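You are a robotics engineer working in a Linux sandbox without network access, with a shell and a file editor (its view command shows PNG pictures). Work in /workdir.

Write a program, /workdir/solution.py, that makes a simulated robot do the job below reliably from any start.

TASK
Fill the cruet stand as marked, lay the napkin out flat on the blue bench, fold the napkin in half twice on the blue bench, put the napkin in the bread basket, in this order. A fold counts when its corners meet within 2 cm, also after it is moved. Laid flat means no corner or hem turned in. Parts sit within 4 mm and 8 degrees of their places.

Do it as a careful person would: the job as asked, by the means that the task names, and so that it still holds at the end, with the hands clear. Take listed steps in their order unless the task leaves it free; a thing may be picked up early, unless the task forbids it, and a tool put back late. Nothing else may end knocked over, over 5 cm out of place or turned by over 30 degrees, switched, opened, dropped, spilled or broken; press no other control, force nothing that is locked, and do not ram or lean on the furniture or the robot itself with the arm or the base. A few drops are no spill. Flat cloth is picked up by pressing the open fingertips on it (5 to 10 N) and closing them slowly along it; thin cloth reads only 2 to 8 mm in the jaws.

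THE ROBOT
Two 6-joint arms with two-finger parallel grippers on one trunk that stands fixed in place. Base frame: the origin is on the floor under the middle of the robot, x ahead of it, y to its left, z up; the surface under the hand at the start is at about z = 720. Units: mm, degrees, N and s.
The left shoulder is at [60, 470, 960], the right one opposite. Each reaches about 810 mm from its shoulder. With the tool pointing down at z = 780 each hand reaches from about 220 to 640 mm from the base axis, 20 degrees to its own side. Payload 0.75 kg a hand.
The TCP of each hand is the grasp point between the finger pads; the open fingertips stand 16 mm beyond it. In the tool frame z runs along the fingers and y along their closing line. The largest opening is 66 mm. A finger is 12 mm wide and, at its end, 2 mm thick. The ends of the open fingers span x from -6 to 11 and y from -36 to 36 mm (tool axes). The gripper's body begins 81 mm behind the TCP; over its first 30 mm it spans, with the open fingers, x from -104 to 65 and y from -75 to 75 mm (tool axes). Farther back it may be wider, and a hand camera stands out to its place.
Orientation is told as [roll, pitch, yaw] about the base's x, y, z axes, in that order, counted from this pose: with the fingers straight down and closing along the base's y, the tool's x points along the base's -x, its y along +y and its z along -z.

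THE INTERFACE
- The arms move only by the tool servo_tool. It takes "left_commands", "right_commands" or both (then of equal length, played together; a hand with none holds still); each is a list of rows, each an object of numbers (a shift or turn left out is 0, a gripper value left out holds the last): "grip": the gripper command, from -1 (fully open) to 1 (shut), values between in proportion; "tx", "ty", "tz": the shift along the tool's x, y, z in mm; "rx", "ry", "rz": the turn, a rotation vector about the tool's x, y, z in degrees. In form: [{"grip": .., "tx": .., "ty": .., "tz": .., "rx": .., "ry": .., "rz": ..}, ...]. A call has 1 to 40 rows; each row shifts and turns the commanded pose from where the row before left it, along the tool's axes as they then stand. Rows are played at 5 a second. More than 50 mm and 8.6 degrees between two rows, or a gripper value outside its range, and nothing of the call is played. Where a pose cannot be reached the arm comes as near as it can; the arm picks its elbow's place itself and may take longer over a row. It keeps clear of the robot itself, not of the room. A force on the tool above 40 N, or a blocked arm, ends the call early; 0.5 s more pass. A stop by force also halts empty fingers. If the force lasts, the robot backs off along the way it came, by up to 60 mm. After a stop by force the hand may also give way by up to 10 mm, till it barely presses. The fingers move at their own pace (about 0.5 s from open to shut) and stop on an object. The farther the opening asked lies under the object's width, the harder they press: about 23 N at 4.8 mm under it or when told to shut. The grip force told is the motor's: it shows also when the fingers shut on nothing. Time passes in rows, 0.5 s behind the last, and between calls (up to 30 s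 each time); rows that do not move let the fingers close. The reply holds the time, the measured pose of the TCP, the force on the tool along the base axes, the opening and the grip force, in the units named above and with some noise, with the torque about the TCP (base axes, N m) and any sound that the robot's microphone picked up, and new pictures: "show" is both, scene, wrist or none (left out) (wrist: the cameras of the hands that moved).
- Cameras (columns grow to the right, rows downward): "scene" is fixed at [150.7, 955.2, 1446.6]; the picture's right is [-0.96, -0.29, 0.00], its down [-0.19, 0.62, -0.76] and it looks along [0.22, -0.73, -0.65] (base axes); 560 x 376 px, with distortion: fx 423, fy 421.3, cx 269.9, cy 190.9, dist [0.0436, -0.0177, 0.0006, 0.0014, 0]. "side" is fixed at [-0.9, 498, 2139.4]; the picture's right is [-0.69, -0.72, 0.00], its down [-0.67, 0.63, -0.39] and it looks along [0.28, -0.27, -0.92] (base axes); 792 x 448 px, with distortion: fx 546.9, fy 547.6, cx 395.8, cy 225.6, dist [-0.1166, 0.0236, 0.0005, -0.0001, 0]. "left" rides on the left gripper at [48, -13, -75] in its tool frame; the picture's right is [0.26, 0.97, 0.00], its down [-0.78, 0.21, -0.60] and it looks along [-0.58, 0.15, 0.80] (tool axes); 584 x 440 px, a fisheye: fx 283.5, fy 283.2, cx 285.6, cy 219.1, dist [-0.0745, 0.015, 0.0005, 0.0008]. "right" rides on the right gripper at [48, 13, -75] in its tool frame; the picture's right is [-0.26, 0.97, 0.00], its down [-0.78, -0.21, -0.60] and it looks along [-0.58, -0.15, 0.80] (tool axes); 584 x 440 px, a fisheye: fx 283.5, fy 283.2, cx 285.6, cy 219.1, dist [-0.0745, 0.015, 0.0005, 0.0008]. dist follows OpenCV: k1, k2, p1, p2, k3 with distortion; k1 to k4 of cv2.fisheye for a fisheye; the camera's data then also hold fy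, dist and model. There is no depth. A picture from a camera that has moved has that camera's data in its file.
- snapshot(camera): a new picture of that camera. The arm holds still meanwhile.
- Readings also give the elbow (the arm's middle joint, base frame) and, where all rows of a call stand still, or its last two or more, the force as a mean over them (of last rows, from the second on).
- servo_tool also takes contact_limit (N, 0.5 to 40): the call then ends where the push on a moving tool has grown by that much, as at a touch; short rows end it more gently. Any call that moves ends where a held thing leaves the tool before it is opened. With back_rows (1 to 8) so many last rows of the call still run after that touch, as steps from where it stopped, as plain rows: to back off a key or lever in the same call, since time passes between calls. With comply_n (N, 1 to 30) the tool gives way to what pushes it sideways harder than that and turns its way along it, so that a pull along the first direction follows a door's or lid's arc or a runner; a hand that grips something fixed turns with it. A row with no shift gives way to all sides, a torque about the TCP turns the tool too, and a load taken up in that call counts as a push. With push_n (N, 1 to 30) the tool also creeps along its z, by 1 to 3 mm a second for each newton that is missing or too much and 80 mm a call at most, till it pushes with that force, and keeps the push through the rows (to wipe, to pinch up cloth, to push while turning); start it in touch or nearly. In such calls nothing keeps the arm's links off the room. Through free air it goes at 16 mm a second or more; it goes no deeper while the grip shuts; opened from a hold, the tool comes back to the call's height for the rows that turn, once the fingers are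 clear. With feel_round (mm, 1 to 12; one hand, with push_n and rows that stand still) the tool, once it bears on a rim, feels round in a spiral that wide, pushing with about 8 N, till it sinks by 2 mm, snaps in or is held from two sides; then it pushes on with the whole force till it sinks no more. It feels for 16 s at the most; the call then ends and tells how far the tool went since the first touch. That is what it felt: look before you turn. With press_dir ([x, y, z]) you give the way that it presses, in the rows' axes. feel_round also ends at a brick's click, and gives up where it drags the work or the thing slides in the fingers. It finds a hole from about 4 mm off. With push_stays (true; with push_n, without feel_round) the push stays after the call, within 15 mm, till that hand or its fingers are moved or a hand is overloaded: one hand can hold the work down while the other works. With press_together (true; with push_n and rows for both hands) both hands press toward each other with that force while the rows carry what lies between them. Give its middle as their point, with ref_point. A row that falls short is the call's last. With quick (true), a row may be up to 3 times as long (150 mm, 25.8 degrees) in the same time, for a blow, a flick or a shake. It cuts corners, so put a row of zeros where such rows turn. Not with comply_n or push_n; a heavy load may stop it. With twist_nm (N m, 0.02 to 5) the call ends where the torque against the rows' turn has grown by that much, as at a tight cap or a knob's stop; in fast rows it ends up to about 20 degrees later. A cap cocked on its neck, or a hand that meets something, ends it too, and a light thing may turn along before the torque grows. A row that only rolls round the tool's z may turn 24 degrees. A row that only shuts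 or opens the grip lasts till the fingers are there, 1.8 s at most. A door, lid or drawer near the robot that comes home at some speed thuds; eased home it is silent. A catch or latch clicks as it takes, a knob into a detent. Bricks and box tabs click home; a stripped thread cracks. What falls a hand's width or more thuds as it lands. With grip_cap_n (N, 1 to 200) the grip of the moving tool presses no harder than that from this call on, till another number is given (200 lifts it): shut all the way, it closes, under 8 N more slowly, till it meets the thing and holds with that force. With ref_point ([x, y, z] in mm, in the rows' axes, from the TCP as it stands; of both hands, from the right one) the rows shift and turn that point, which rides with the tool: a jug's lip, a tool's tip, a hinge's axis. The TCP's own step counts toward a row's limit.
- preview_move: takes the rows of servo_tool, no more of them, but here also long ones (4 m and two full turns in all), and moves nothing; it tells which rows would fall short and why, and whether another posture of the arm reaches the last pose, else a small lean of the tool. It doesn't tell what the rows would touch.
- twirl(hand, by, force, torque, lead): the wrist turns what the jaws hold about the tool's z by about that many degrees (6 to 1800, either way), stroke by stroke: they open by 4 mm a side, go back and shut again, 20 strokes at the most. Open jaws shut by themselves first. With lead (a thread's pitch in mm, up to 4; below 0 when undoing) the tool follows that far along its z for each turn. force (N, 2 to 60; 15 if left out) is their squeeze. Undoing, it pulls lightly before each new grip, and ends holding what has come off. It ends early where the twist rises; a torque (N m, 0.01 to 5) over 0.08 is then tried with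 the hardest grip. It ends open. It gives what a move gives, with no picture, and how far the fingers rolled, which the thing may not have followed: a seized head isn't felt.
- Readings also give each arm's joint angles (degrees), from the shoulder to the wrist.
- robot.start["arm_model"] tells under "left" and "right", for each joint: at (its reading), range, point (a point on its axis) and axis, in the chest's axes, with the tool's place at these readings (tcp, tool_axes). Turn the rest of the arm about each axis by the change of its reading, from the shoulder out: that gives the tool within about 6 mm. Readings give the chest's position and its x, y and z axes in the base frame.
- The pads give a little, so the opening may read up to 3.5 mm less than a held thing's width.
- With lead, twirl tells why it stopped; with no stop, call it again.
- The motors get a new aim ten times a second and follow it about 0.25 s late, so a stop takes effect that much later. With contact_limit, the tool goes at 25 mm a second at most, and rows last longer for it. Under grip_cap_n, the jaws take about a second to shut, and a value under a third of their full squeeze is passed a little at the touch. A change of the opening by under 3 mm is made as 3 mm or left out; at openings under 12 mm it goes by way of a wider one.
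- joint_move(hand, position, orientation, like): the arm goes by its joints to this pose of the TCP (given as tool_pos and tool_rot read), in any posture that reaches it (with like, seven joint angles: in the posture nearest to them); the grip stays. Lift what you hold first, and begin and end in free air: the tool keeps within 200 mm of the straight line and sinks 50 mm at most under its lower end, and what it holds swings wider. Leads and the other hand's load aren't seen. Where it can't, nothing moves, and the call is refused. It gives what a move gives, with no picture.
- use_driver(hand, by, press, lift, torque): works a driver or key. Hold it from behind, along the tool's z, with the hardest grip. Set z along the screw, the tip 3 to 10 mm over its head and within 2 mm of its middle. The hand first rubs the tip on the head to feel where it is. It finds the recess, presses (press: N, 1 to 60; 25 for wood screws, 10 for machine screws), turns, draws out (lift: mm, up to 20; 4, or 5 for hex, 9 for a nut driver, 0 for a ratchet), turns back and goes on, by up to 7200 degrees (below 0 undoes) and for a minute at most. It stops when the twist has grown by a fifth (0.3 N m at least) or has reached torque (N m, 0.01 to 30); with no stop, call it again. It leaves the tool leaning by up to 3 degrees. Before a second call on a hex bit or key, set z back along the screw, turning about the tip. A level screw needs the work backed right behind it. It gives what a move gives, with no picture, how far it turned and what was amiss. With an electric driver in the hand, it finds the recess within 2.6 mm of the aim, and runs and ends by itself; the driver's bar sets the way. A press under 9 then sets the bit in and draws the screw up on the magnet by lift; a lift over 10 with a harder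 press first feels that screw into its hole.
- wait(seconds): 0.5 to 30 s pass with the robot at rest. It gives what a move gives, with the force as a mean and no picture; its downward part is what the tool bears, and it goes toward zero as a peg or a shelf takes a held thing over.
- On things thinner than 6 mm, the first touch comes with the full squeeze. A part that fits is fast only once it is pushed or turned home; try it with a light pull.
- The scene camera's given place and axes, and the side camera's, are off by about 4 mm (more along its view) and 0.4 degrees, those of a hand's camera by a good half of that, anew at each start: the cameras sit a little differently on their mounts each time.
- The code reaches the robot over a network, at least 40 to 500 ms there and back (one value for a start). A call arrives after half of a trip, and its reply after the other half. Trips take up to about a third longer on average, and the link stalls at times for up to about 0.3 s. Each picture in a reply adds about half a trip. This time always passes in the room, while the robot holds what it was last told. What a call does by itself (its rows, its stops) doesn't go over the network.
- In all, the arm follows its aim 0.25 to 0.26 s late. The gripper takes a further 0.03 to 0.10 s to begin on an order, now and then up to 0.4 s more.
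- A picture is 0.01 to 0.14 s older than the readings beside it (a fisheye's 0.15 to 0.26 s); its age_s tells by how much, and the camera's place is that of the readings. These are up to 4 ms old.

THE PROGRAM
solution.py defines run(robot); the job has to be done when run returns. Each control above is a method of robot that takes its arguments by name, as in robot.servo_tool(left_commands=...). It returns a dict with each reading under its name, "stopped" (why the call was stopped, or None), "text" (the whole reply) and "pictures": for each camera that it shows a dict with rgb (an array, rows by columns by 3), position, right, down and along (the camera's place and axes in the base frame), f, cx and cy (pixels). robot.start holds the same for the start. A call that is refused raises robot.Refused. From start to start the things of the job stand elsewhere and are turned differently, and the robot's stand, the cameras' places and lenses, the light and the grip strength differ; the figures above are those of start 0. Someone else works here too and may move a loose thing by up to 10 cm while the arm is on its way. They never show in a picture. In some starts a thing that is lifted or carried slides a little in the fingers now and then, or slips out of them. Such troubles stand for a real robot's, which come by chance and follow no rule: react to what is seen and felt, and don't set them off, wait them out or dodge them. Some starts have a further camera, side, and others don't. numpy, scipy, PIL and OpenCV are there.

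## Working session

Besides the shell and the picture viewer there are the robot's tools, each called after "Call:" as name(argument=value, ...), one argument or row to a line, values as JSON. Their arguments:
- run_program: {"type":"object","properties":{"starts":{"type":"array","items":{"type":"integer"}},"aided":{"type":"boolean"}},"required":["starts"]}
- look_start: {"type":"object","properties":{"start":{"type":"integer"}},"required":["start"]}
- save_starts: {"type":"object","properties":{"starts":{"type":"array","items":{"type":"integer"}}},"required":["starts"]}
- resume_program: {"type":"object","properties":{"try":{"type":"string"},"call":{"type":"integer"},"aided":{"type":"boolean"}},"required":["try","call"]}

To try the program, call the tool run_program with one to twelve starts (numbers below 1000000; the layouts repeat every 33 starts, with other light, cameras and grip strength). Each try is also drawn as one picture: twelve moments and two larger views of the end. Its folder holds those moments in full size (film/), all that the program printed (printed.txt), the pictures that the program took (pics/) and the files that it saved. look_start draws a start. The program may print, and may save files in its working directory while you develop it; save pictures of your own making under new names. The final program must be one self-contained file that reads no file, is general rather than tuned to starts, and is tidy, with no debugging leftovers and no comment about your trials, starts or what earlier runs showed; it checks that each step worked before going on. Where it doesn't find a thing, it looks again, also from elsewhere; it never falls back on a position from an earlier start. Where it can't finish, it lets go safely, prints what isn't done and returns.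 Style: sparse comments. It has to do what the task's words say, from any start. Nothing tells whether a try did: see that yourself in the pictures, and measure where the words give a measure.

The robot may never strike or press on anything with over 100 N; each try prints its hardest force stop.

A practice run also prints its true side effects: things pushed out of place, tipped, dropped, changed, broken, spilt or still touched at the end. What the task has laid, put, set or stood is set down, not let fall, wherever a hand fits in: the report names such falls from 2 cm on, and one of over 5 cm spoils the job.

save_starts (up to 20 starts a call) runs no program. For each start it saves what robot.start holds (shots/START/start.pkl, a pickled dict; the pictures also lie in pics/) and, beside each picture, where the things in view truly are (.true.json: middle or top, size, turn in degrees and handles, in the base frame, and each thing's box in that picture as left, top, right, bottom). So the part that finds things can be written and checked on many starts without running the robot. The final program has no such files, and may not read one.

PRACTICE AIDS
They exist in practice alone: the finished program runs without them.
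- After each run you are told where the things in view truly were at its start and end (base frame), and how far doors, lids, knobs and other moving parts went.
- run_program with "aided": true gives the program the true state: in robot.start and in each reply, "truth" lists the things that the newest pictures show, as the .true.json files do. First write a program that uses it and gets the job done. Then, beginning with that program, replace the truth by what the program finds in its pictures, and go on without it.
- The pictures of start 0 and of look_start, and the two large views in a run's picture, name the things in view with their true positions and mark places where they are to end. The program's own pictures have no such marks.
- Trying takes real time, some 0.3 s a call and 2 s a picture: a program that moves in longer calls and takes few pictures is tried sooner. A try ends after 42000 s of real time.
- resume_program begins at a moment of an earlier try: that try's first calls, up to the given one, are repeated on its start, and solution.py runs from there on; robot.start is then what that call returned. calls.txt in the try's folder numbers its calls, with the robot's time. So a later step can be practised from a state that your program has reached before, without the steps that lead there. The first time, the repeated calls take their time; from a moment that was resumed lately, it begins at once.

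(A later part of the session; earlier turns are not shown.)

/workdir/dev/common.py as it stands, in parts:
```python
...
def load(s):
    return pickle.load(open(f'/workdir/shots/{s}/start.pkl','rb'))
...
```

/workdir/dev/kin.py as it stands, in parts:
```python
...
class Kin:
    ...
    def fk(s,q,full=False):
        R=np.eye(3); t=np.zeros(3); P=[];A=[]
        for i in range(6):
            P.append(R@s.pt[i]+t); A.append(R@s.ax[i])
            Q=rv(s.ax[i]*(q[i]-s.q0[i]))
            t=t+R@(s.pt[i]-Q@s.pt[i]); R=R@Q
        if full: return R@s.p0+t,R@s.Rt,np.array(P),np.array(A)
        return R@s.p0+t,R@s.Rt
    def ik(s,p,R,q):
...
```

View /workdir/dev/o.png

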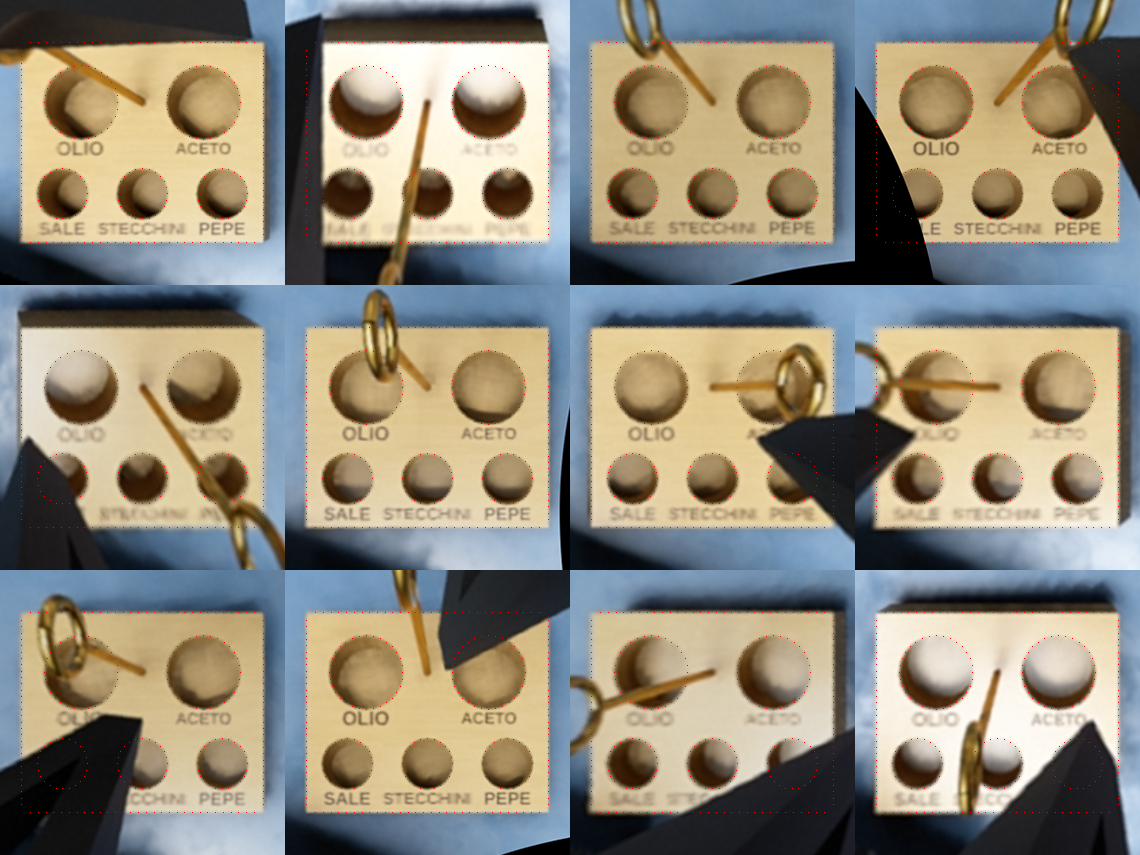

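```bash
cd /workdir/dev; cat > a7.py <<'E'
from trk import *
np.set_printoptions(suppress=True,linewidth=200,precision=2)
G,obs=pickle.load(open('obs.pkl','rb'))
runs=[0,3,7,12]; Ds={s:pickle.load(open(f'/workdir/runs/004_start{s}/log.pkl','rb')) for s in runs}
def feats(k,q,cam):
    p,R,P,A=k.fk(q,True)
    Jm=np.vstack([np.cross(A,cam-P).T*np.pi/180,A.T])
    coms=[(1,(P[1]+P[2])/2+0,0.8),(2,(P[2]+P[3])/2,0.4),(3,(P[3]+P[4])/2,.3),(4,(P[4]+P[5])/2,.12),(5,p+R@np.array([-15,0,-100]),.6)]
    tau=np.array([sum(A[j]@np.cross(c-P[j],[0,0,-9.81*m])/1000 for b,c,m in coms if b>=j) for j in range(6)])
    return Jm,tau,R
for mode in ['off','off+cam','off+cam+flex','off+cam+flex+lash','off+cam+flex+gain']:
  print(mode)
  for s in runs:
    D=Ds[s]; t=D['T']['cruet stand']
    for h in ['left','right']:
        k=Kin(D['start'],h); Ms=[];ys=[];Ws=[]
        for o in obs:
            l=D['log'][o['i']]
            if o['s']!=s or l['h']!=h or o['good']<150: continue
            q=np.array(l['r'][h+'_joint angles'])[J]; cam=l['pic']['position']
            Jm,tau,R=feats(k,q,cam)
            M=[Jm];pri=[4]*6
            d=cam-t['centre']
            M.append(np.array([[1,0,0,0,0,0],[0,1,0,0,0,0],[0,0,1,0,0,0],[-d[1]*np.pi/180,d[0]*np.pi/180,0,0,0,1]]).T); pri+=[.4,.4,5,.3]
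            if 'cam' in mode: M.append(np.block([[R,np.zeros((3,3))],[np.zeros((3,3)),R]])); pri+=[1.5]*3+[.3]*3
            if 'flex' in mode: M.append((Jm*tau)[:,1:5]); pri+=[1]*4
            if 'lash' in mode: M.append((Jm*np.tanh(tau/.05))[:,3:5]); pri+=[1]*2
            if 'gain' in mode: M.append(Jm*np.radians(q-[0,0,90,0,60,0])); pri+=[1]*6
            Ms.append(np.hstack(M)); ys.append(o['x']); Ws.append(np.linalg.inv(o['C']+np.diag([.3]*3+[.05]*3)**2))
        pri=np.array(pri,float); w=np.ones(len(ys))
        for it in range(5):
            H=sum(a*M.T@W@M for a,M,W in zip(w,Ms,Ws))+np.diag(pri**-2); b=sum(a*M.T@W@y for a,M,W,y in zip(w,Ms,Ws,ys))
            z=np.linalg.solve(H,b); r=np.array([y-M@z for M,y in zip(Ms,ys)]); chi=np.array([a@W@a for a,W in zip(r,Ws)]); w=1/(1+chi/30)
        print(' ',s,h[0],'chi %.0f'%np.median(chi),'res',np.median(abs(r),0)*1.48,'off',z[:6],'dz %.1f'%z[8],z[10:] if 'flex' in mode else '')
E
python3 a7.py
```

```text
off
  0 l chi 39 res [1.54 1.98 1.51 0.28 0.17 0.13] off [ 2.88 -0.94  0.9  -4.42 -3.3   1.17] dz 1.5 
  0 r chi 14 res [0.79 0.6  0.99 0.19 0.07 0.11] off [-0.51  0.42 -0.03  0.37  2.14 -2.14] dz 9.1 
  3 l chi 26 res [1.79 0.92 1.03 0.14 0.21 0.11] off [ 0.44 -0.81  0.89 -0.28 -2.53  6.13] dz 5.2 
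  3 r chi 13 res [1.16 1.16 0.67 0.07 0.09 0.07] off [ 2.47  1.14 -0.7  -6.83 -0.41 -2.91] dz 3.0 
  7 l chi 25 res [2.95 1.32 0.9  0.22 0.21 0.1 ] off [-0.53 -0.79  0.98  1.53 -1.35 -0.17] dz 1.4 
  7 r chi 30 res [1.17 1.53 1.63 0.21 0.15 0.11] off [ 1.17  0.8  -0.49 -2.33 -0.57  4.06] dz 4.6 
  12 l chi 6 res [1.37 1.06 0.44 0.2  0.24 0.07] off [-0.5  -0.18 -0.1  -0.03  1.72 -0.99] dz 0.8 
  12 r chi 34 res [3.49 1.07 1.01 0.22 0.1  0.1 ] off [-0.62 -0.82  0.7   1.7   0.97  1.23] dz 1.6 
off+cam
  0 l chi 22 res [1.76 1.14 1.73 0.24 0.2  0.12] off [ 2.87 -0.96  0.8  -4.43 -3.15  1.3 ] dz -2.0 
  0 r chi 2 res [0.36 0.28 0.89 0.06 0.05 0.06] off [-0.47  0.6  -0.48  0.25  2.21 -2.07] dz 5.1 
  3 l chi 15 res [1.41 0.82 0.77 0.11 0.17 0.08] off [ 0.51 -0.59  0.49 -0.31 -2.31  6.06] dz 1.5 
  3 r chi 7 res [0.75 0.84 0.85 0.1  0.09 0.05] off [ 2.35  1.01 -0.72 -6.83 -0.44 -2.93] dz 4.6 
  7 l chi 3 res [0.81 0.77 0.79 0.15 0.15 0.04] off [-0.37 -0.42  0.61  1.51 -1.31 -0.47] dz 1.9 
  7 r chi 4 res [0.4  0.65 0.79 0.1  0.07 0.08] off [ 1.    0.46 -0.21 -2.38 -0.74  4.08] dz 4.4 
  12 l chi 4 res [1.15 0.89 0.36 0.16 0.27 0.06] off [-0.49 -0.16 -0.09 -0.03  1.7  -0.98] dz 0.8 
  12 r chi 3 res [0.56 0.43 0.7  0.06 0.06 0.04] off [-0.6  -0.21  0.04  1.61  1.    1.18] dz 3.1 
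off+cam+flex
  0 l chi 16 res [1.77 1.92 1.76 0.37 0.42 0.05] off [ 2.84 -2.27  2.   -4.39 -3.09  1.25] dz -1.5 [ 1.15  0.35 -1.36  0.19 -0.14 -0.03  0.24 -0.3   1.31  0.32]
  0 r chi 3 res [0.41 0.42 1.02 0.08 0.06 0.06] off [-0.46  0.82 -0.41  0.25  2.22 -2.08] dz 5.4 [ 0.83  0.88 -4.1  -0.12 -0.18 -0.04 -0.01 -0.06 -0.07  0.06]
  3 l chi 13 res [1.48 1.26 0.67 0.2  0.35 0.11] off [ 0.51 -1.53  1.17 -0.32 -2.27  6.08] dz 2.0 [-1.02  0.22 -2.24  0.02 -0.16 -0.04  0.14 -0.11  1.74  0.5 ]
  3 r chi 5 res [0.73 0.74 0.54 0.1  0.09 0.06] off [ 2.35  0.94 -0.07 -6.82 -0.47 -2.93] dz 4.6 [-1.88  1.35  2.49 -0.15 -0.12 -0.08  0.02 -0.23  0.01  0.33]
  7 l chi 2 res [0.67 0.83 0.65 0.18 0.19 0.04] off [-0.43 -0.9   0.95  1.53 -1.33 -0.45] dz 1.3 [-0.37  2.11 -0.53  0.15 -0.2  -0.07  0.06 -0.04  0.31 -0.08]
  7 r chi 4 res [0.56 0.7  1.08 0.1  0.08 0.07] off [ 1.01  0.78 -0.42 -2.38 -0.72  4.07] dz 4.7 [-2.25  1.4   1.58 -0.11 -0.19 -0.05 -0.03  0.02 -0.02 -0.01]
  12 l chi 4 res [1.05 0.96 0.55 0.18 0.24 0.06] off [-0.47  0.31 -0.48 -0.03  1.71 -1.  ] dz 1.2 [-0.64  0.43 -0.52  0.09  0.15 -0.   -0.06  0.06 -0.28 -0.2 ]
  12 r chi 3 res [0.54 0.48 0.77 0.05 0.06 0.03] off [-0.6  -0.19 -0.12  1.62  0.96  1.17] dz 3.3 [ 2.12  2.95 -1.35 -0.02 -0.24 -0.08 -0.01  0.06  0.17  0.12]
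off+cam+flex+lash
  0 l chi 17 res [1.69 2.   1.79 0.34 0.43 0.05] off [ 2.84 -2.27  2.04 -4.39 -3.1   1.27] dz -1.5 [ 1.15  0.35 -1.35  0.19 -0.15 -0.03  0.24 -0.31  0.87  0.25  0.07  0.01]
  0 r chi 3 res [0.42 0.21 0.94 0.07 0.06 0.08] off [-0.43  0.75 -0.29  0.2   2.41 -2.01] dz 6.1 [ 1.01  1.02 -3.38 -0.13 -0.23 -0.04 -0.01 -0.06 -0.26  0.51  0.06 -0.41]
  3 l chi 12 res [1.72 1.5  0.59 0.2  0.36 0.13] off [ 0.5  -1.59  1.21 -0.32 -2.28  6.11] dz 2.3 [-1.05  0.3  -2.09  0.01 -0.16 -0.05  0.15 -0.11  0.02  0.55  0.25 -0.01]
  3 r chi 5 res [0.7  0.54 0.61 0.1  0.09 0.03] off [ 2.38  0.84 -0.   -6.89  0.14 -2.85] dz 4.7 [-1.9   1.38  3.01 -0.17 -0.16 -0.08  0.02 -0.21  0.08  0.68 -0.02 -0.77]
  7 l chi 2 res [0.67 0.84 0.65 0.17 0.19 0.04] off [-0.43 -0.9   0.96  1.53 -1.33 -0.45] dz 1.3 [-0.37  2.11 -0.53  0.15 -0.2  -0.07  0.06 -0.04  0.31 -0.06  0.   -0.  ]
  7 r chi 4 res [0.56 0.71 1.06 0.09 0.09 0.08] off [ 1.01  0.77 -0.42 -2.4  -0.72  4.07] dz 4.7 [-2.26  1.38  1.57 -0.12 -0.19 -0.05 -0.02  0.02  0.1  -0.14 -0.05  0.03]
  12 l chi 4 res [1.07 0.98 0.54 0.18 0.24 0.06] off [-0.47  0.31 -0.47 -0.03  1.71 -1.01] dz 1.2 [-0.65  0.43 -0.49  0.09  0.15 -0.   -0.06  0.06 -0.27 -0.11 -0.   -0.01]
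  12 r chi 3 res [0.56 0.48 0.78 0.06 0.06 0.04] off [-0.6  -0.18 -0.15  1.62  0.92  1.17] dz 3.3 [ 2.12  2.95 -1.37 -0.02 -0.23 -0.08 -0.01  0.07  0.1   0.03  0.01  0.07]
off+cam+flex+gain
  0 l chi 17 res [2.27 1.9  1.74 0.35 0.49 0.14] off [ 2.6  -2.31  1.17 -4.41 -2.71  1.22] dz -3.1 [ 0.99  0.33 -0.94  0.18 -0.09 -0.03  0.17 -0.04  0.8  -0.6   0.63  0.58  0.05 -0.14 -0.49  0.02]
  0 r chi 3 res [0.34 0.47 1.03 0.07 0.06 0.06] off [-0.33  0.68 -0.04  0.25  2.12 -2.13] dz 5.4 [ 0.9   0.76 -4.11 -0.13 -0.18 -0.04  0.03 -0.17 -0.1   0.05 -0.12 -0.29 -0.14 -0.02 -0.12 -0.03]
  3 l chi 13 res [1.45 0.61 0.56 0.15 0.37 0.12] off [ 0.37 -1.79  1.55 -0.32 -1.71  6.05] dz -0.9 [-1.17  0.25 -2.39  0.01 -0.02 -0.04  0.09 -0.22 -0.02  0.06  0.61  0.19 -0.32 -0.79 -0.54  0.04]
  3 r chi 5 res [0.81 0.59 0.62 0.11 0.08 0.05] off [ 2.54  0.45 -0.55 -6.78 -0.36 -2.87] dz 4.3 [-2.07  1.27  1.97 -0.18 -0.08 -0.08  0.11 -0.1   0.29  0.26 -0.16 -0.15  0.27  0.09  0.12  0.  ]
  7 l chi 2 res [0.61 0.89 0.61 0.16 0.13 0.09] off [-0.57 -1.02  1.12  1.52 -1.15 -0.45] dz 0.7 [-0.43  2.12 -0.06  0.16 -0.19 -0.06  0.05 -0.1   0.13  0.06  0.3   0.09 -0.03 -0.08 -0.08  0.01]
  7 r chi 3 res [0.48 0.61 0.7  0.11 0.07 0.08] off [ 1.06  0.56 -1.32 -2.37 -0.63  4.02] dz 5.7 [-2.41  1.47  1.74 -0.11 -0.2  -0.05  0.02  0.26  0.11 -0.09 -0.05  0.18  0.42 -0.02  0.09 -0.04]
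  12 l chi 4 res [1.07 0.94 0.53 0.17 0.24 0.05] off [-0.46  0.62 -0.55 -0.03  1.66 -0.99] dz 1.6 [-0.57  0.43 -0.28  0.09  0.14 -0.   -0.13  0.09 -0.29 -0.06 -0.04  0.33 -0.   -0.05  0.05 -0.01]
  12 r chi 3 res [0.51 0.55 0.71 0.05 0.06 0.05] off [-0.55 -0.06 -0.36  1.62  0.96  1.19] dz 3.5 [ 2.12  2.97 -1.38 -0.02 -0.24 -0.08 -0.03  0.13  0.17  0.07 -0.04  0.09  0.03  0.01 -0.01  0.01]
```

```bash
cd /workdir
cd dev; cat > a8.py <<'E'
from trk import *
np.set_printoptions(suppress=True,linewidth=200,precision=2)
runs=[0,3,7,12]; Ds={s:pickle.load(open(f'/workdir/runs/004_start{s}/log.pkl','rb')) for s in runs}
for s in runs:
    D=Ds[s]
    for h in ['left','right']:
        k=Kin(D['start'],h); prev=None; rows=[]
        for l in D['log']:
            if l['h']!=h: continue
            q=np.array(l['r'][h+'_joint angles'])[J]; qc,e=k.ik(*l['cmd'],q)
            p,R,P,A=k.fk(q,True)
            coms=[(1,(P[1]+P[2])/2+0,0.8),(2,(P[2]+P[3])/2,0.4),(3,(P[3]+P[4])/2,.3),(4,(P[4]+P[5])/2,.12),(5,p+R@np.array([-15,0,-100]),.6)]
            tau=np.array([sum(A[j]@np.cross(c-P[j],[0,0,-9.81*m])/1000 for b,c,m in coms if b>=j) for j in range(6)])
            if prev is not None and abs(qc-q).max()<6: rows.append((q-qc,qc-prev,tau))
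            prev=q
        lag,d,tau=map(np.array,zip(*rows))
        out=[]
        for j in range(6):
            ok=abs(d[:,j])>3; sg=np.sign(d[ok,j])
            M=np.c_[-sg,-sg*abs(tau[ok,j]),tau[ok,j]] if j in(1,2,4) else np.c_[-sg]
            c=np.linalg.lstsq(M,lag[ok,j],rcond=None)[0]; out.append(f"{c} ({np.std(lag[ok,j]-M@c):.2f})")
        print(s,h[0],' '.join(out))
        if s==12: print(np.c_[lag[:,1],d[:,1],tau[:,1],lag[:,2],d[:,2],tau[:,2]][:12].T)
E
python3 a8.py
```

```text
0 l [0.14] (0.10) [0.42 0.12 0.22] (0.09) [0.37 0.03 0.11] (0.11) [0.1] (0.16) [ 0.12  1.34 -0.11] (0.11) [0.12] (0.20)
0 r [0.15] (0.06) [0.23 0.14 0.23] (0.42) [ 0.39 -0.05  0.04] (0.55) [0.03] (0.39) [ 0.29 -0.98  0.87] (0.31) [0.2] (0.35)
3 l [0.15] (0.09) [0.62 0.09 0.22] (0.15) [ 0.38 -0.02  0.11] (0.22) [0.12] (0.14) [ 0.2  -0.3   0.65] (0.18) [0.22] (0.17)
3 r [0.1] (0.06) [0.36 0.11 0.22] (0.17) [ 0.44 -0.01  0.11] (0.21) [0.33] (0.41) [0.09 0.39 0.44] (0.18) [0.09] (0.47)
7 l [0.12] (0.07) [0.52 0.09 0.22] (0.10) [ 0.9  -0.16  0.12] (0.15) [0.14] (0.13) [ 0.21 -0.32  0.04] (0.17) [0.18] (0.17)
7 r [0.1] (0.08) [0.6  0.07 0.21] (0.13) [ 0.9  -0.17  0.11] (0.26) [0.11] (0.39) [ 0.26 -0.13  0.35] (0.24) [0.12] (0.41)
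12 l [0.14] (0.09) [0.56 0.09 0.21] (0.10) [-0.73  0.35  0.14] (0.11) [0.1] (0.14) [ 0.23 -0.13  0.28] (0.12) [0.29] (0.20)
[[   0.32    1.34    0.02    2.04    0.18    1.55    1.31    1.24    0.07    2.38    1.46    0.04]
 [  25.78  -45.84   33.98  -14.94   21.42  -41.55   -9.11   -4.74   71.63  -30.28  -28.66   22.46]
 [   6.48    2.39    5.78    4.53    6.41    2.82    2.41    2.1     7.83    6.03    3.37    5.49]
 [   0.61    0.18    0.81   -0.05    0.74    0.03    0.11    0.05    1.27    0.1     0.17    0.81]
 [ -44.31   65.22  -56.51   24.05  -48.44   63.07    6.29    8.75 -102.97   48.4    26.83  -33.61]
 [   3.03    2.9     3.16    3.05    3.09    3.07    3.39    3.41    3.21    3.3     3.12    3.16]]
12 r [0.15] (0.08) [0.46 0.1  0.22] (0.13) [ 0.91 -0.19  0.1 ] (0.24) [0.09] (0.53) [ 0.14 -0.09  0.34] (0.23) [0.19] (0.48)
[[  1.59   2.13   0.33   0.37   0.32   0.48   2.7    0.5    2.8    0.34   2.74   2.07]
 [ -1.49 -19.93  18.67   2.63   1.08  -0.38  -2.6   21.1  -25.7    1.76  -2.84 -29.47]
 [  6.9    5.16   6.56   7.42   7.37   7.29   7.23   8.64   7.46   7.2    7.32   5.06]
 [  0.26  -0.16   0.78   0.68   0.13   0.63  -0.13   0.68   0.11   0.19   0.78   0.06]
 [  8.44  23.86  -6.88 -30.58   9.47 -22.03  18.83 -43.48  33.99  17.51  -8.48  28.24]
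 [  3.23   2.9    2.81   3.46   3.32   3.23   3.17   3.52   3.49   3.09   3.21   3.07]]
```

```bash
cd /workdir
mkdir -p dev/parts; cd dev; cat > build.sh <<'E'
#!/bin/sh
cd /workdir/dev; cat parts/*.py > sol.py; python3 -m py_compile sol.py
E
chmod +x build.sh
cat > parts/10_base.py <<'E'
"""Fills the cruet stand, spreads the napkin, folds it twice and lays it in the bread basket."""
import itertools

import cv2
import numpy as np
from scipy import ndimage
from scipy.optimize import least_squares
from scipy.spatial.transform import Rotation

BENCH_Z = 720.0
UP = np.array([0.0, 0.0, 1.0])
TOOL_DOWN = np.diag([-1.0, 1.0, -1.0])


class Unfinished(Exception):
    pass


# ---------------------------------------------------------------- geometry

def turn(vector):
    return Rotation.from_rotvec(np.radians(vector)).as_matrix()


def turn_of(matrix):
    return np.degrees(Rotation.from_matrix(matrix).as_rotvec())


def about_z(angle):
    c, s = np.cos(np.radians(angle)), np.sin(np.radians(angle))
    return np.array([[c, -s, 0], [s, c, 0], [0, 0, 1.0]])


def about_y(angle):
    c, s = np.cos(np.radians(angle)), np.sin(np.radians(angle))
    return np.array([[c, 0, s], [0, 1.0, 0], [-s, 0, c]])


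def tool_axes(angles):
    roll, pitch, yaw = angles
    c, s = np.cos(np.radians(roll)), np.sin(np.radians(roll))
    return about_z(yaw) @ about_y(pitch) @ np.array([[1.0, 0, 0], [0, c, -s], [0, s, c]]) @ TOOL_DOWN


def tool_angles(axes):
    return Rotation.from_matrix(axes @ TOOL_DOWN).as_euler("xyz", degrees=True)


def wrap(angle):
    return (angle + 180) % 360 - 180


def norm(vector):
    return np.linalg.norm(vector, axis=-1)


def unit(vector):
    vector = np.asarray(vector, float)
    return vector / (norm(vector)[..., None] + 1e-12)


def heading(vector):
    return np.degrees(np.arctan2(vector[1], vector[0]))


def toward(angle):
    return np.array([np.cos(np.radians(angle)), np.sin(np.radians(angle))])


def at_height(points, z):
    points = np.asarray(points, float)[..., :2]
    return np.concatenate([points, np.full(points.shape[:-1] + (1,), z)], -1)


def raised(pose, height):
    return np.asarray(pose, float) + [0, 0, height, 0, 0, 0]


# ---------------------------------------------------------------- cameras

class View:
    """A picture with its camera's pose; a hand's picture follows that arm's calibration."""

    def __init__(self, picture, arm=None):
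        self.rgb = np.asarray(picture["rgb"])
        self.focal = np.array([picture["f"], picture.get("fy", picture["f"])], float)
        self.middle = np.array([picture["cx"], picture["cy"]], float)
        self.dist = np.array(picture.get("dist", np.zeros(5)), float)
        self.fisheye = picture.get("model") == "fisheye"
        axes = np.array([picture["right"], picture["down"], picture["along"]], float).T
        self.told = np.array(picture["position"], float), Rotation.from_matrix(axes).as_matrix()
        self.arm = arm
        self.position, self.axes = self.told
        if arm:
            self.joints, self.width = arm.joints.copy(), arm.width
            self.told_tool = arm.forward(self.joints)
            self.update()

    def pose_with(self, errors):
        p0, r0 = self.told_tool
        p1, r1 = self.arm.forward(self.joints + errors[:6])
        return (p1 + r1 @ (r0.T @ (self.told[0] - p0) + errors[6:9]),
                r1 @ turn(errors[9:12]) @ r0.T @ self.told[1])

    def update(self):
        if self.arm:
            self.position, self.axes = self.pose_with(self.arm.errors)
            self.tool = self.arm.forward(self.joints + self.arm.errors[:6])
        return self

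    def project(self, points, pose=None):
        position, axes = pose or (self.position, self.axes)
        local = (np.asarray(points, float) - position) @ axes
        xy, z, k = local[..., :2], local[..., 2:], self.dist
        if self.fisheye:
            radius = norm(xy)[..., None] + 1e-9
            angle = np.minimum(np.arctan2(radius, z), 1.6)
            s = angle ** 2
            flat = xy / radius * angle * (1 + s * (k[0] + s * (k[1] + s * (k[2] + s * k[3]))))
        else:
            xy = np.clip(xy / np.maximum(z, 1), -1.6, 1.6)
            s = np.sum(xy ** 2, -1, keepdims=True)
            flat = (xy * (1 + s * (k[0] + s * (k[1] + s * k[4])))
                    + 2 * xy.prod(-1, keepdims=True) * k[[2, 3]] + (s + 2 * xy ** 2) * k[[3, 2]])
        return flat * self.focal + self.middle

    def rays(self, pixels):
        flat = (np.asarray(pixels, float) - self.middle) / self.focal
        k, seen = self.dist, norm(flat)[..., None] + 1e-9
        true = seen
        for _ in range(8):
            s = true ** 2
            true = seen / (1 + s * (k[0] + s * (k[1] + (s * (k[2] + s * k[3]) if self.fisheye else 0))))
        angle = true if self.fisheye else np.arctan(true)
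        return np.concatenate([flat / seen * np.sin(angle), np.cos(angle)], -1) @ self.axes.T

    def on_plane(self, pixels, z):
        rays = self.rays(pixels)
        return self.position + rays * ((z - self.position[2]) / np.minimum(rays[..., 2:], -1e-3))


def sample(image, pixels, border=0):
    grid = np.asarray(pixels, np.float32)
    shape = grid.shape[:-1]
    count = int(np.prod(shape))
    flat = np.zeros((-(-count // 1024) * 1024, 2), np.float32)
    flat[:count] = grid.reshape(-1, 2)
    values = cv2.remap(image, flat.reshape(-1, 1024, 2), None, cv2.INTER_LINEAR, borderValue=(border,) * 4)
    return values.reshape((-1,) + image.shape[2:])[:count].reshape(shape + image.shape[2:])


def disc(radius):
    return cv2.getStructuringElement(cv2.MORPH_ELLIPSE, (2 * int(radius) + 1,) * 2)


class Grid:
    """A level raster: rows run along x, columns along y."""

    def __init__(self, low, high, step):
        self.low, self.step = np.array(low, float), step
        self.shape = tuple(np.ceil((np.array(high) - self.low) / step).astype(int))
        self.points = self.point(np.stack(np.indices(self.shape), -1))

    def point(self, cell):
        return self.low + np.asarray(cell) * self.step

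    def cell(self, point):
        return (np.asarray(point)[..., :2] - self.low) / self.step

    def read(self, image, points, border=0):
        return sample(image, self.cell(points)[..., ::-1], border)


# ---------------------------------------------------------------- arms

class Arm:
    """Poses are true ones, as [x, y, z, roll, pitch, yaw] with the yaw not wrapped."""

    def __init__(self, start, name):
        self.name, self.side = name, 1 if name == "left" else -1
        model, used = start["arm_model"][name], [0, 1, 3, 4, 5, 6]
        points = np.array(model["point"])[used] + start["chest position"]
        self.shoulder = points[1]
        self.upper, self.fore = norm(points[2] - points[1]), norm(points[4] - points[2])
        self.hand = norm(np.array(model["tcp"]) + start["chest position"] - points[4])
        self.crank = np.degrees(np.arccos(self.fore / self.upper))
        self.limits = np.array(model["range"])[used]
        self.errors = np.zeros(12)  # joint zeros, then the camera's shift and turn on its mount
        self.drag = np.zeros(6)
        self.grip = -1.0
        self.read(start)
        self.goal = self.pose()

    def read(self, reply):
        self.force = np.array(reply[self.name + "_force"], float)
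        self.width = reply[self.name + "_grip_width"]
        told = np.array(reply[self.name + "_joint angles"], float)[[0, 1, 3, 4, 5, 6]]
        fine = self.inverse(np.array(reply[self.name + "_tool_pos"]),
                            tool_axes(reply[self.name + "_tool_rot"]), told)[0]
        self.joints = fine if np.abs(fine - told).max() < 0.5 else told

    def forward(self, q):
        base = about_z(-self.side * q[0])
        fore = base @ about_y(q[1] + q[2])
        axes = fore @ about_z(-self.side * q[3]) @ about_y(q[4]) @ about_z(-self.side * q[5])
        elbow = self.shoulder + self.upper * (base @ about_y(q[1] + self.crank))[:, 2]
        return elbow + self.fore * fore[:, 2] + self.hand * axes[:, 2], axes

    def inverse(self, position, axes, near):
        """Joint angles for a pose, and how many degrees they stay inside their limits."""
        wrist = position - self.hand * axes[:, 2] - self.shoulder
        span, azimuth = norm(wrist), heading(wrist)
        cosine = (span ** 2 - self.upper ** 2 - self.fore ** 2) / (2 * self.upper * self.fore)
        bend = np.arccos(np.clip(cosine, -1, 1))
        lift = np.degrees(np.arctan2(norm(wrist[:2]), wrist[2])
                          - np.arctan2(self.fore * np.sin(bend), self.upper + self.fore * np.cos(bend)))
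        bend = np.degrees(bend)
        rest = (about_z(azimuth) @ about_y(lift + bend)).T @ axes
        first, last = heading(rest[:, 2]), heading([-rest[2, 0], rest[2, 1]])
        middle = np.degrees(np.arccos(np.clip(rest[2, 2], -1, 1)))
        options = np.array([[-self.side * azimuth, lift - self.crank, bend + self.crank,
                             -self.side * (first + flip), middle * (1 - flip / 90), -self.side * (last + flip)]
                            for flip in (0, 180)])
        options = near + wrap(options - near)
        q = options[np.argmin(np.abs(options - near)[:, 3:].sum(1))]
        spare = min((q - self.limits[:, 0]).min(), (self.limits[:, 1] - q).min(), bend - 10)
        return q, spare if cosine < 1 else -10 - 100 * (cosine - 1)

    def posture(self, pose):
        """The usual joint angles for a pose, with the wrist bent downward and its roll told by the yaw."""
        roll = self.side * (pose[5] - heading(pose[:2] - self.shoulder[:2]))
        q, spare = self.inverse(pose[:3], tool_axes(pose[3:]), np.array([0, 0, 90, 0, 80, roll]))
        return q, min(spare, q[4] - 12, 100 - abs(q[3]))

    def frame(self):
        return self.forward(self.joints + self.errors[:6])

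    def pose(self):
        position, axes = self.frame()
        angles = tool_angles(axes)
        expected = self.side * (self.joints[5] - self.joints[0])
        angles[2] = expected + wrap(angles[2] - expected)
        return np.r_[position, angles]

    def lag(self, q, drag):
        """How far the soft joints rest from their command under weight and friction."""
        sines = np.sin(np.radians([q[1] + self.crank, q[1] + q[2], q[1] + q[2] + q[4]]))
        elbow = 3.0 * sines[1] + 0.65 * sines[2]
        shoulder = 5.4 * sines[0] + elbow
        friction = np.array([0.13, 0.5 + 0.095 * abs(shoulder), 0.36, 0.12, 0.2, 0.15])
        return np.array([0, 0.22 * shoulder, 0.11 * elbow, 0, 0.1 * sines[2], 0]) - 0.75 * drag * friction

    def rows(self, poses, grips, relative=False):
        """Servo rows that lead through the poses, counted from where the arm is read to be."""
        q, drag = self.joints, self.drag
        if relative:
            q = self.inverse(self.goal[:3], tool_axes(self.goal[3:]), q + self.errors[:6])[0] - self.errors[:6]
        position, axes = self.forward(q - self.lag(q, drag))
        rows, drags = [], []
        for pose, grip in zip(poses, grips):
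            q_next = self.inverse(pose[:3], tool_axes(pose[3:]), q + self.errors[:6])[0] - self.errors[:6]
            drag, q = np.clip(drag + (q_next - q) / 0.25, -1, 1), q_next
            aim, aim_axes = self.forward(q - self.lag(q, drag))
            shift, twist = axes.T @ (aim - position), turn_of(axes.T @ aim_axes)
            shift, twist = shift * min(1, 49.5 / (norm(shift) + 1e-9)), twist * min(1, 8.5 / (norm(twist) + 1e-9))
            position, axes = position + axes @ shift, axes @ turn(twist)
            rows.append(dict(zip(("tx", "ty", "tz", "rx", "ry", "rz", "grip"), map(float, [*shift, *twist, grip]))))
            drags.append(drag)
        return rows, drags


def grip_for(width):
    return float(np.clip(1 - width / 33.0, -1, 1))


class Rig:
    def __init__(self, robot):
        self.robot = robot
        self.left, self.right = Arm(robot.start, "left"), Arm(robot.start, "right")
        self.arms = [self.left, self.right]
        self.fixed = [name for name in ("side", "scene") if name in robot.start["pictures"]]

    def other(self, arm):
        return self.right if arm is self.left else self.left

    def note(self, reply):
        self.reply = reply
        for arm in self.arms:
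            arm.read(reply)
        return reply["stopped"]

    def play(self, paths, grips=None, relative=False, **options):
        """Plays equally long lists of poses, one a row; returns why it was stopped, or None."""
        count = len(next(iter(paths.values())))
        size = -(-count // -(-count // 40))
        for first in range(0, count, size):
            commands, drags = {}, {}
            for arm, path in paths.items():
                values = np.broadcast_to((grips or {}).get(arm, arm.grip), count)[first:first + size]
                commands[arm.name + "_commands"], drags[arm] = arm.rows(
                    path[first:first + size], values, relative or first > 0)
                arm.grip = float(values[-1])
            stopped = self.note(self.robot.servo_tool(**commands, **options))
            for arm, path in paths.items():
                part = np.array(path[first:first + size])
                row = int(np.argmin(norm(part[:, :3] - arm.pose()[:3]))) if stopped else -1
                arm.drag, arm.goal = drags[arm][row], arm.pose() if stopped else part[-1]
            if stopped:
                return stopped
        return None

    def move(self, routes, speed=170, grips=None, **options):
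        """Moves the arms together along straight lines through their waypoints."""
        routes = {arm: np.vstack([arm.goal, np.atleast_2d(route)]) for arm, route in routes.items()}
        paths = {arm: [] for arm in routes}
        for leg in range(len(next(iter(routes.values()))) - 1):
            steps = np.array([route[leg + 1] - route[leg] for route in routes.values()])
            count = int(max(norm(steps[:, :3]).max() / (speed / 5), norm(steps[:, 3:]).max() / 7)) + 1
            for (arm, route), step in zip(routes.items(), steps):
                paths[arm] += [route[leg] + step * (k + 1) / count for k in range(count)]
        return self.play(paths, grips, **options)

    def travel(self, routes, speed=170, grips=None):
        stopped = self.move(routes, speed, grips)
        if stopped:
            raise Unfinished("an arm was stopped on its way: " + stopped)

    def settle(self, arms, within=1.0, tries=4):
        for _ in range(tries):
            off = [arm for arm in arms if norm(arm.pose()[:3] - arm.goal[:3]) > within]
            if not off:
                break
            self.play({arm: [arm.goal] for arm in off})

    def set_grip(self, grips, rows=2, **options):
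        commands = {}
        for arm, grip in grips.items():
            commands[arm.name + "_commands"] = [{"grip": float(g)} for g in np.linspace(arm.grip, grip, rows + 1)[1:]]
            arm.grip = grip
        return self.note(self.robot.servo_tool(**commands, **options))

    def wait(self, seconds):
        self.note(self.robot.wait(seconds=seconds))

    def look(self, camera):
        arm = camera if isinstance(camera, Arm) else None
        name = arm.name if arm else camera
        return View(self.robot.snapshot(camera=name)["pictures"][name], arm)
E
./build.sh; cat > a9.py <<'E'
from common import *
import kin
from sol import *
D=pickle.load(open('/workdir/runs/004_start7/log.pkl','rb'))
for h in ['left','right']:
    a=Arm(D['start'],h); k=kin.Kin(D['start'],h); print(a.upper,a.fore,a.hand,a.crank,a.goal)
    for l in [l for l in D['log'] if l['h']==h][:6]:
        a.read(l['r']); q=np.array(l['r'][h+'_joint angles'])[kin.J]
        p,R,P,A=k.fk(q,True)
        coms=[(1,(P[1]+P[2])/2+0,0.8),(2,(P[2]+P[3])/2,0.4),(3,(P[3]+P[4])/2,.3),(4,(P[4]+P[5])/2,.12),(5,p+R@np.array([-15,0,-100]),.6)]
        tau=np.array([sum(A[j]@np.cross(c-P[j],[0,0,-9.81*m])/1000 for b,c,m in coms if b>=j) for j in range(6)])
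        print(np.round(a.joints-q,2),np.round(a.forward(q)[0]-l['r'][h+'_tool_pos'],1),np.round(a.pose()),np.round(a.posture(a.pose())[0]-q,1),np.round(tau[1:3],1),np.round(a.lag(q,0)[1:3]/[.22,.11],1))
v=View(l['pic'],a); P=np.array([[300,300,720.],[400,100,720]]); print(v.project(P),project(l['pic'],P),v.on_plane(v.project(P),720))
v=View(D['start']['pictures']['side']); print(v.project(P),project(D['start']['pictures']['side'],P),v.on_plane(v.project(P),720))
E
python3 a9.py
cat > devkit.py <<'E'
import pickle, numpy as np, cv2, copy
import sol
from sol import *
np.set_printoptions(suppress=True,linewidth=200,precision=1)
def T(r): return {t['name']+('_top' if 'top' in t else ''):t for t in r.get('truth',[])}
def save(name,obj): pickle.dump(obj,open(name,'wb'))
def png(name,im): cv2.imwrite(name,np.ascontiguousarray(im[...,::-1]) if im.ndim==3 else im)
E
cat > ../solution.py <<'E'
import sys; sys.path.insert(0,'/workdir/dev')
from devkit import *
def run(robot):
    g=Rig(robot); L,R=g.arms
    L.errors[:]=[-0.49,-0.16,-0.09,-0.03,1.7,-0.98,-0.64,0.43,-0.52,0.09,0.15,0]
    R.errors[:]=[-0.6,-0.21,0.04,1.61,1.,1.18,2.12,2.95,-1.35,-0.02,-0.24,-0.08]
    L.goal=L.pose(); R.goal=R.pose()
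    def go(a,p,**k):
        g.travel({a:np.array(p,float)},**k); print(a.name,g.reply['time_s'],a.goal,a.pose()-a.goal)
    views=[]
    go(R,[330,-130,980,0,-50,45])
    go(L,[450,400,1000,0,0,0])
    bg=g.look(R)
    go(L,[500,80,930,0,0,-190]); g.settle([L]); print(L.pose()-L.goal)
    for y in range(-190,130,20):
        go(L,[500,80,930,0,0,y]); views.append((g.look(R),L.frame(),L.width))
    g.set_grip({L:grip_for(34)})
    v2=[]
    for y in range(110,-200,-30):
        go(L,[500,80,930,0,0,y]); v2.append((g.look(R),L.frame(),L.width))
    g.set_grip({L:-1})
    go(R,[330,-300,1000,0,0,0])
    close=[]
    t=T(robot.start)
    for n in ['pepper shaker','salt shaker','vinegar flask','toothpick pot','oil flask']:
        c=t[n]['centre']
        yaw={'toothpick pot':120,'oil flask':150}.get(n,0)
        d=toward(yaw)
        go(L,[*L.goal[:2],960,0,0,L.goal[5]])
        for dist,z,pit in [(60,920,0),(20,880,-25 if yaw==0 else 0)]:
            go(L,[c[0]-dist*d[0],c[1]-dist*d[1],max(z,900 if yaw else z),0,pit,yaw]); close.append((n,g.look(L)))
    save('log.pkl',dict(bg=bg,views=views,v2=v2,close=close,T=t))
E
```

```text
305.83847043823636 299.91128688330485 199.71084096763494 11.298470530767922 [ 3.667e+02  2.583e+02  9.642e+02  4.000e-01  5.000e-01 -1.000e-01]
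[ 0.01  0.03 -0.01 -0.05  0.05  0.01] [ 0.1 -0.1  0.2] [455. 264. 964.   1.   5.  88.] [ 0.   0.  -0.  -0.   0.1  0. ] [5.8 3.1] [5.6 2.9]
[-0.03 -0.07  0.    0.   -0.05  0.02] [-0.3 -0.1 -0.5] [399. 299. 943.  -6.  13.  66.] [-0.  -0.1  0.   0.  -0.1  0. ] [4.5 3. ] [4.3 2.8]
[-0.01 -0.02 -0.03 -0.01  0.03  0.07] [-0.1 -0.2 -0.3] [ 4.160e+02  1.950e+02  1.021e+03 -1.100e+01  1.000e+00 -1.520e+02] [-0.  -0.  -0.  -0.   0.   0.1] [6.4 3.1] [6.2 2.9]
[-0.02 -0.06  0.09  0.07 -0.07 -0.02] [0.2 0.1 0.1] [325. 394. 966.   1. -10. -96.] [-0.  -0.1  0.1  0.1 -0.1 -0. ] [2.8 3.1] [2.6 2.8]
[-0.01 -0.08  0.06  0.03 -0.06  0.06] [ 0.1  0.  -0.1] [332. 452. 997.  -8.   2. -43.] [-0.  -0.1  0.1  0.  -0.1  0.1] [3.2 3.1] [2.9 2.8]
[ 0.02 -0.    0.   -0.1  -0.01  0.11] [-0.2 -0.2 -0. ] [ 4.150e+02  2.500e+02  1.015e+03  1.000e+00 -7.000e+00  8.300e+01] [ 0.  -0.   0.  -0.1 -0.   0.1] [5.5 3.2] [5.3 2.9]
305.89272629469303 300.0025666556871 199.7172501312794 11.262010967771705 [ 3.3570e+02 -1.1280e+02  1.0485e+03 -6.0000e-01  4.0000e-01  1.0000e-01]
[-0.02 -0.04 -0.04  0.02  0.06  0.06] [-0.1  0.1 -0.6] [324.  13. 932. -18. -11. 184.] [-0.  -0.  -0.   0.   0.1  0.1] [7.3 3.2] [7. 3.]
[-0.07 -0.05  0.02  0.07  0.1  -0.11] [-0.4  0.5 -0.4] [336.  68. 865. -32.  18. 196.] [-0.1 -0.1  0.   0.1  0.1 -0.1] [7.2 3.2] [7. 3.]
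[ 0.01 -0.06  0.08  0.01  0.04  0.03] [ 0.4  0.3 -0.1] [376. -38. 918.  -5.  -6. 192.] [ 0.  -0.1  0.1  0.   0.   0. ] [7.5 3.1] [7.2 3. ]
[ 0.03 -0.21  0.41  0.05 -0.31  0.04] [ 0.4 -0.1 -0.2] [339. 117. 844.  12. -16.  42.] [ 0.  -0.2  0.4  0.1 -0.3  0. ] [8.6 3.5] [8.3 3.2]
[-0.03 -0.09  0.08  0.33 -0.05 -0.29] [-0.3  0.2 -0.6] [360.  53. 814.  -6. -42.  77.] [-0.  -0.1  0.1  0.3 -0.1 -0.3] [7.2 3. ] [6.9 2.7]
[ 0.04 -0.02  0.06  0.01 -0.1   0.05] [ 0.3 -0.2  0. ] [355.  42. 845.  12. -31.  57.] [ 0.  -0.   0.1  0.  -0.1  0. ] [7.3 3.2] [7.  2.9]
[[411.65760299 139.42231853]
 [240.74638792 114.44777187]] [[411.66244777 139.42342979]
 [240.75275479 114.45340645]] [[299.99999992 300.         720.        ]
 [399.99999998  99.99999996 720.        ]]
[[404.25436969 350.75917122]
 [366.78076313 276.04004435]] [[404.25732006 350.76932109]
 [366.78001478 276.0431588 ]] [[300.00330999 300.15443664 720.        ]
 [400.01266935 100.02909172 720.        ]]
```

Call:
run_program(
  starts=[12],
  aided=true,
)

```text
start 12: the program ran to its end; ended at 86 s after 90 calls; force stops 0; side effects: none; picture: runs/005_start12/film.png
truly, at the start (base frame, mm): cruet stand middle [308.0, 309.0, 798.0], turned -75.0 degrees; oil flask middle [249.0, 477.0, 783.0], turned 97.0 degrees; vinegar flask middle [602.0, 421.0, 783.0], turned -34.0 degrees; salt shaker middle [604.0, 222.0, 752.0], turned -107.0 degrees; pepper shaker middle [479.0, 263.0, 752.0], turned 72.0 degrees; toothpick pot middle [319.0, 517.0, 753.0], turned -2.0 degrees; napkin middle [434.0, 63.0, 739.0], its own corners [[379.0, 53.0, 721.0], [442.0, -37.0, 723.0], [475.0, 126.0, 740.0], [381.0, 186.0, 721.0]], 25% lying open; blue bench top [440.0, 60.0, 720.0], turned -90.0 degrees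; bread basket top [355.0, -260.0, 726.0], turned -90.0 degrees; bread basket middle [355.0, -260.0, 735.0], turned -90.0 degrees
truly, at the end (base frame, mm): cruet stand middle [308.0, 309.0, 798.0], turned -75.0 degrees; oil flask middle [249.0, 477.0, 783.0], turned 97.0 degrees; vinegar flask middle [602.0, 421.0, 783.0], turned -34.0 degrees; salt shaker middle [604.0, 222.0, 752.0], turned -107.0 degrees; pepper shaker middle [479.0, 263.0, 752.0], turned 72.0 degrees; toothpick pot middle [319.0, 517.0, 753.0], turned -2.0 degrees; napkin middle [434.0, 63.0, 739.0], its own corners [[379.0, 53.0, 721.0], [442.0, -37.0, 723.0], [475.0, 126.0, 740.0], [381.0, 186.0, 721.0]], 25% lying open; blue bench top [440.0, 60.0, 720.0], turned -90.0 degrees; bread basket top [355.0, -260.0, 726.0], turned -90.0 degrees; bread basket middle [355.0, -260.0, 735.0], turned -90.0 degrees; leaflet middle [820.0, 110.0, 903.0], turned -90.0 degrees
.   0.  50.] [ -4.7   2.9  -1.5  -0.4  -0.  -16.7]
left 37.2 [500.  80. 930.   0.   0.  70.] [ -3.9   4.5  -3.5  -0.1  -0.1 -11.1]
left 38.8 [500.  80. 930.   0.   0.  90.] [-5.5  4.5 -7.1  0.4 -0.4 -5.8]
left 40.4 [500.  80. 930.   0.   0. 110.] [-5.8  4.3 -7.1  0.5 -0.4 -0.6]
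left 43.1 [500.  80. 930.   0.   0. 110.] [-4.2  3.9 -1.5 -0.1  0.3 -0. ]
left 45.2 [500.  80. 930.   0.   0.  80.] [-5.6  4.2  0.  -0.1  0.   0.3]
left 47.3 [500.  80. 930.   0.   0.  50.] [-4.3  4.8  3.  -0.4 -0.1  0. ]
left 49.4 [500.  80. 930.   0.   0.  20.] [-6.   3.6 -7.6  0.3  0.4 -0.2]
left 51.4 [500.  80. 930.   0.   0. -10.] [-4.2  4.3  3.6 -0.3 -0.5  0.2]
left 52.9 [500.  80. 930.   0.   0. -40.] [-3.9  4.5  2.5 -0.1 -0.5 21. ]
left 55.0 [500.  80. 930.   0.   0. -70.] [-5.6  4.6 -5.1  0.   0.4  8.6]
left 57.2 [ 500.   80.  930.    0.    0. -100.] [-5.6  3.5 -4.  -0.1 -0.1 -0.4]
left 59.5 [ 500.   80.  930.    0.    0. -130.] [-3.1  3.3  2.6  0.9  0.  -0.1]
left 61.5 [ 500.   80.  930.    0.    0. -160.] [-7.1  5.  -5.6 -0.7 -0.5 -0. ]
left 63.8 [ 500.   80.  930.    0.    0. -190.] [-3.9  4.5  1.5  0.1  0.4  0. ]
right 68.1 [ 330. -300. 1000.    0.    0.    0.] [ 0.5  1.5 -2.1 -0.3 -0.2  0.6]
left 69.1 [ 500.   80.  960.    0.    0. -190.] [-8.1  9.  -4.8  0.4  0.7  0. ]
left 70.0 [419. 263. 920.   0.   0.   0.] [  71.9 -172.4   34.7    0.1    0.2 -189.9]
left 72.0 [459. 263. 880.   0. -25.   0.] [  -5.6  -62.4   36.8   -1.8   24.6 -211.4]
left 73.3 [459. 263. 960.   0.   0.   0.] [  -7.5  -58.5  -44.5   -1.8   -0.5 -211.6]
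left 74.2 [544. 222. 920.   0.   0.   0.] [ -93.   -15.6   -3.9   -2.3   -0.9 -211.7]
left 75.4 [584. 222. 880.   0. -25.   0.] [-130.9  -15.1   37.7   -2.7   24.4 -211.9]
left 76.7 [584. 222. 960.   0.   0.   0.] [-127.3  -16.   -38.8   -3.     0.1 -212. ]
left 77.7 [542. 421. 920.   0.   0.   0.] [ -83.5 -215.2    4.2   -3.3    0.4 -212.2]
left 78.9 [582. 421. 880.   0. -25.   0.] [-122.3 -213.9   45.1   -3.8   25.5 -212.3]
left 80.1 [582. 421. 960.   0.   0.   0.] [-121.6 -213.1  -34.8   -4.2    0.5 -212.4]
left 81.0 [349. 465. 920.   0.   0. 120.] [ 111.4 -257.1    5.2   -4.2    0.5 -332.4]
left 82.2 [329.  499.7 900.    0.    0.  120. ] [ 130.  -289.5   22.3   -4.6    0.2 -332.5]
left 83.5 [329.  499.7 960.    0.    0.  120. ] [ 127.1 -287.4  -42.7   -4.5   -0.5 -332.6]
left 84.5 [301. 447. 920.   0.   0. 150.] [ 154.1 -232.2   -3.5   -5.    -0.5 -362.7]
left 85.7 [266.3 467.  900.    0.    0.  150. ] [ 172.7 -235.1   16.3   -3.8   -0.9 -361.3]
```

```bash
cd /workdir; head -8 runs/005_start12/printed.txt; python3 - <<'E'
s=open('solution.py').read()
s=s.replace("[500,80,930","[450,130,900").replace("[330,-130,980,0,-50,45]","[290,-70,960,0,-45,45]")
s=s.replace("g.travel({a:np.array(p,float)},**k); print(a.name,g.reply['time_s'],a.goal,a.pose()-a.goal)","""p=np.array(p,float); sp=a.posture(p)[1]
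        g.travel({a:p},**k); e=a.pose()-a.goal
        if abs(e).max()>4 or sp<5: print(a.name,g.reply['time_s'],a.goal,e,round(sp),[k+':'+str(v) for k,v in g.reply.items() if not k.startswith(('left_','right_','chest','text','truth','pict','time'))])
        errs.append(e)""")
s=s.replace("    views=[]","    views=[];errs=[]").replace("    save(","    print(np.std(errs,0),np.mean(errs,0))\n    save(")
s=s.replace("[(60,920,0),(20,880,-25 if yaw==0 else 0)]","[(80,920,-10 if yaw==0 else 0),(20,880,-25 if yaw==0 else 0)]").replace("[*L.goal[:2],960,0,0,L.goal[5]]","[*L.goal[:2],940,*L.goal[3:]]")
open('solution.py','w').write(s)
E
```

```text
right 2.7 [ 330. -130.  980.    0.  -50.   45.] [-1.   2.3 -4.5 -0.   0.6 -0.3]
left 4.4 [ 450.  400. 1000.    0.    0.    0.] [-3.  -1.9  0.   0.1  0.2  0.1]
left 11.1 [ 500.   80.  930.    0.    0. -190.] [-1.7  7.  -0.   0.2  0.2  0.3]
[ -5.6   5.5 -12.7  -0.6  -1.    0. ]
left 15.9 [ 500.   80.  930.    0.    0. -190.] [-5.   7.  -7.3 -0.6 -0.9  0.2]
left 17.6 [ 500.   80.  930.    0.    0. -170.] [-3.7  2.  18.3  1.9  1.4 -0.5]
left 18.8 [ 500.   80.  930.    0.    0. -150.] [ -4.4   2.7  10.7   1.2   0.7 -15.2]
left 20.7 [ 500.   80.  930.    0.    0. -130.] [ -6.6   5.1 -12.3  -0.8  -0.1  -9.7]
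```

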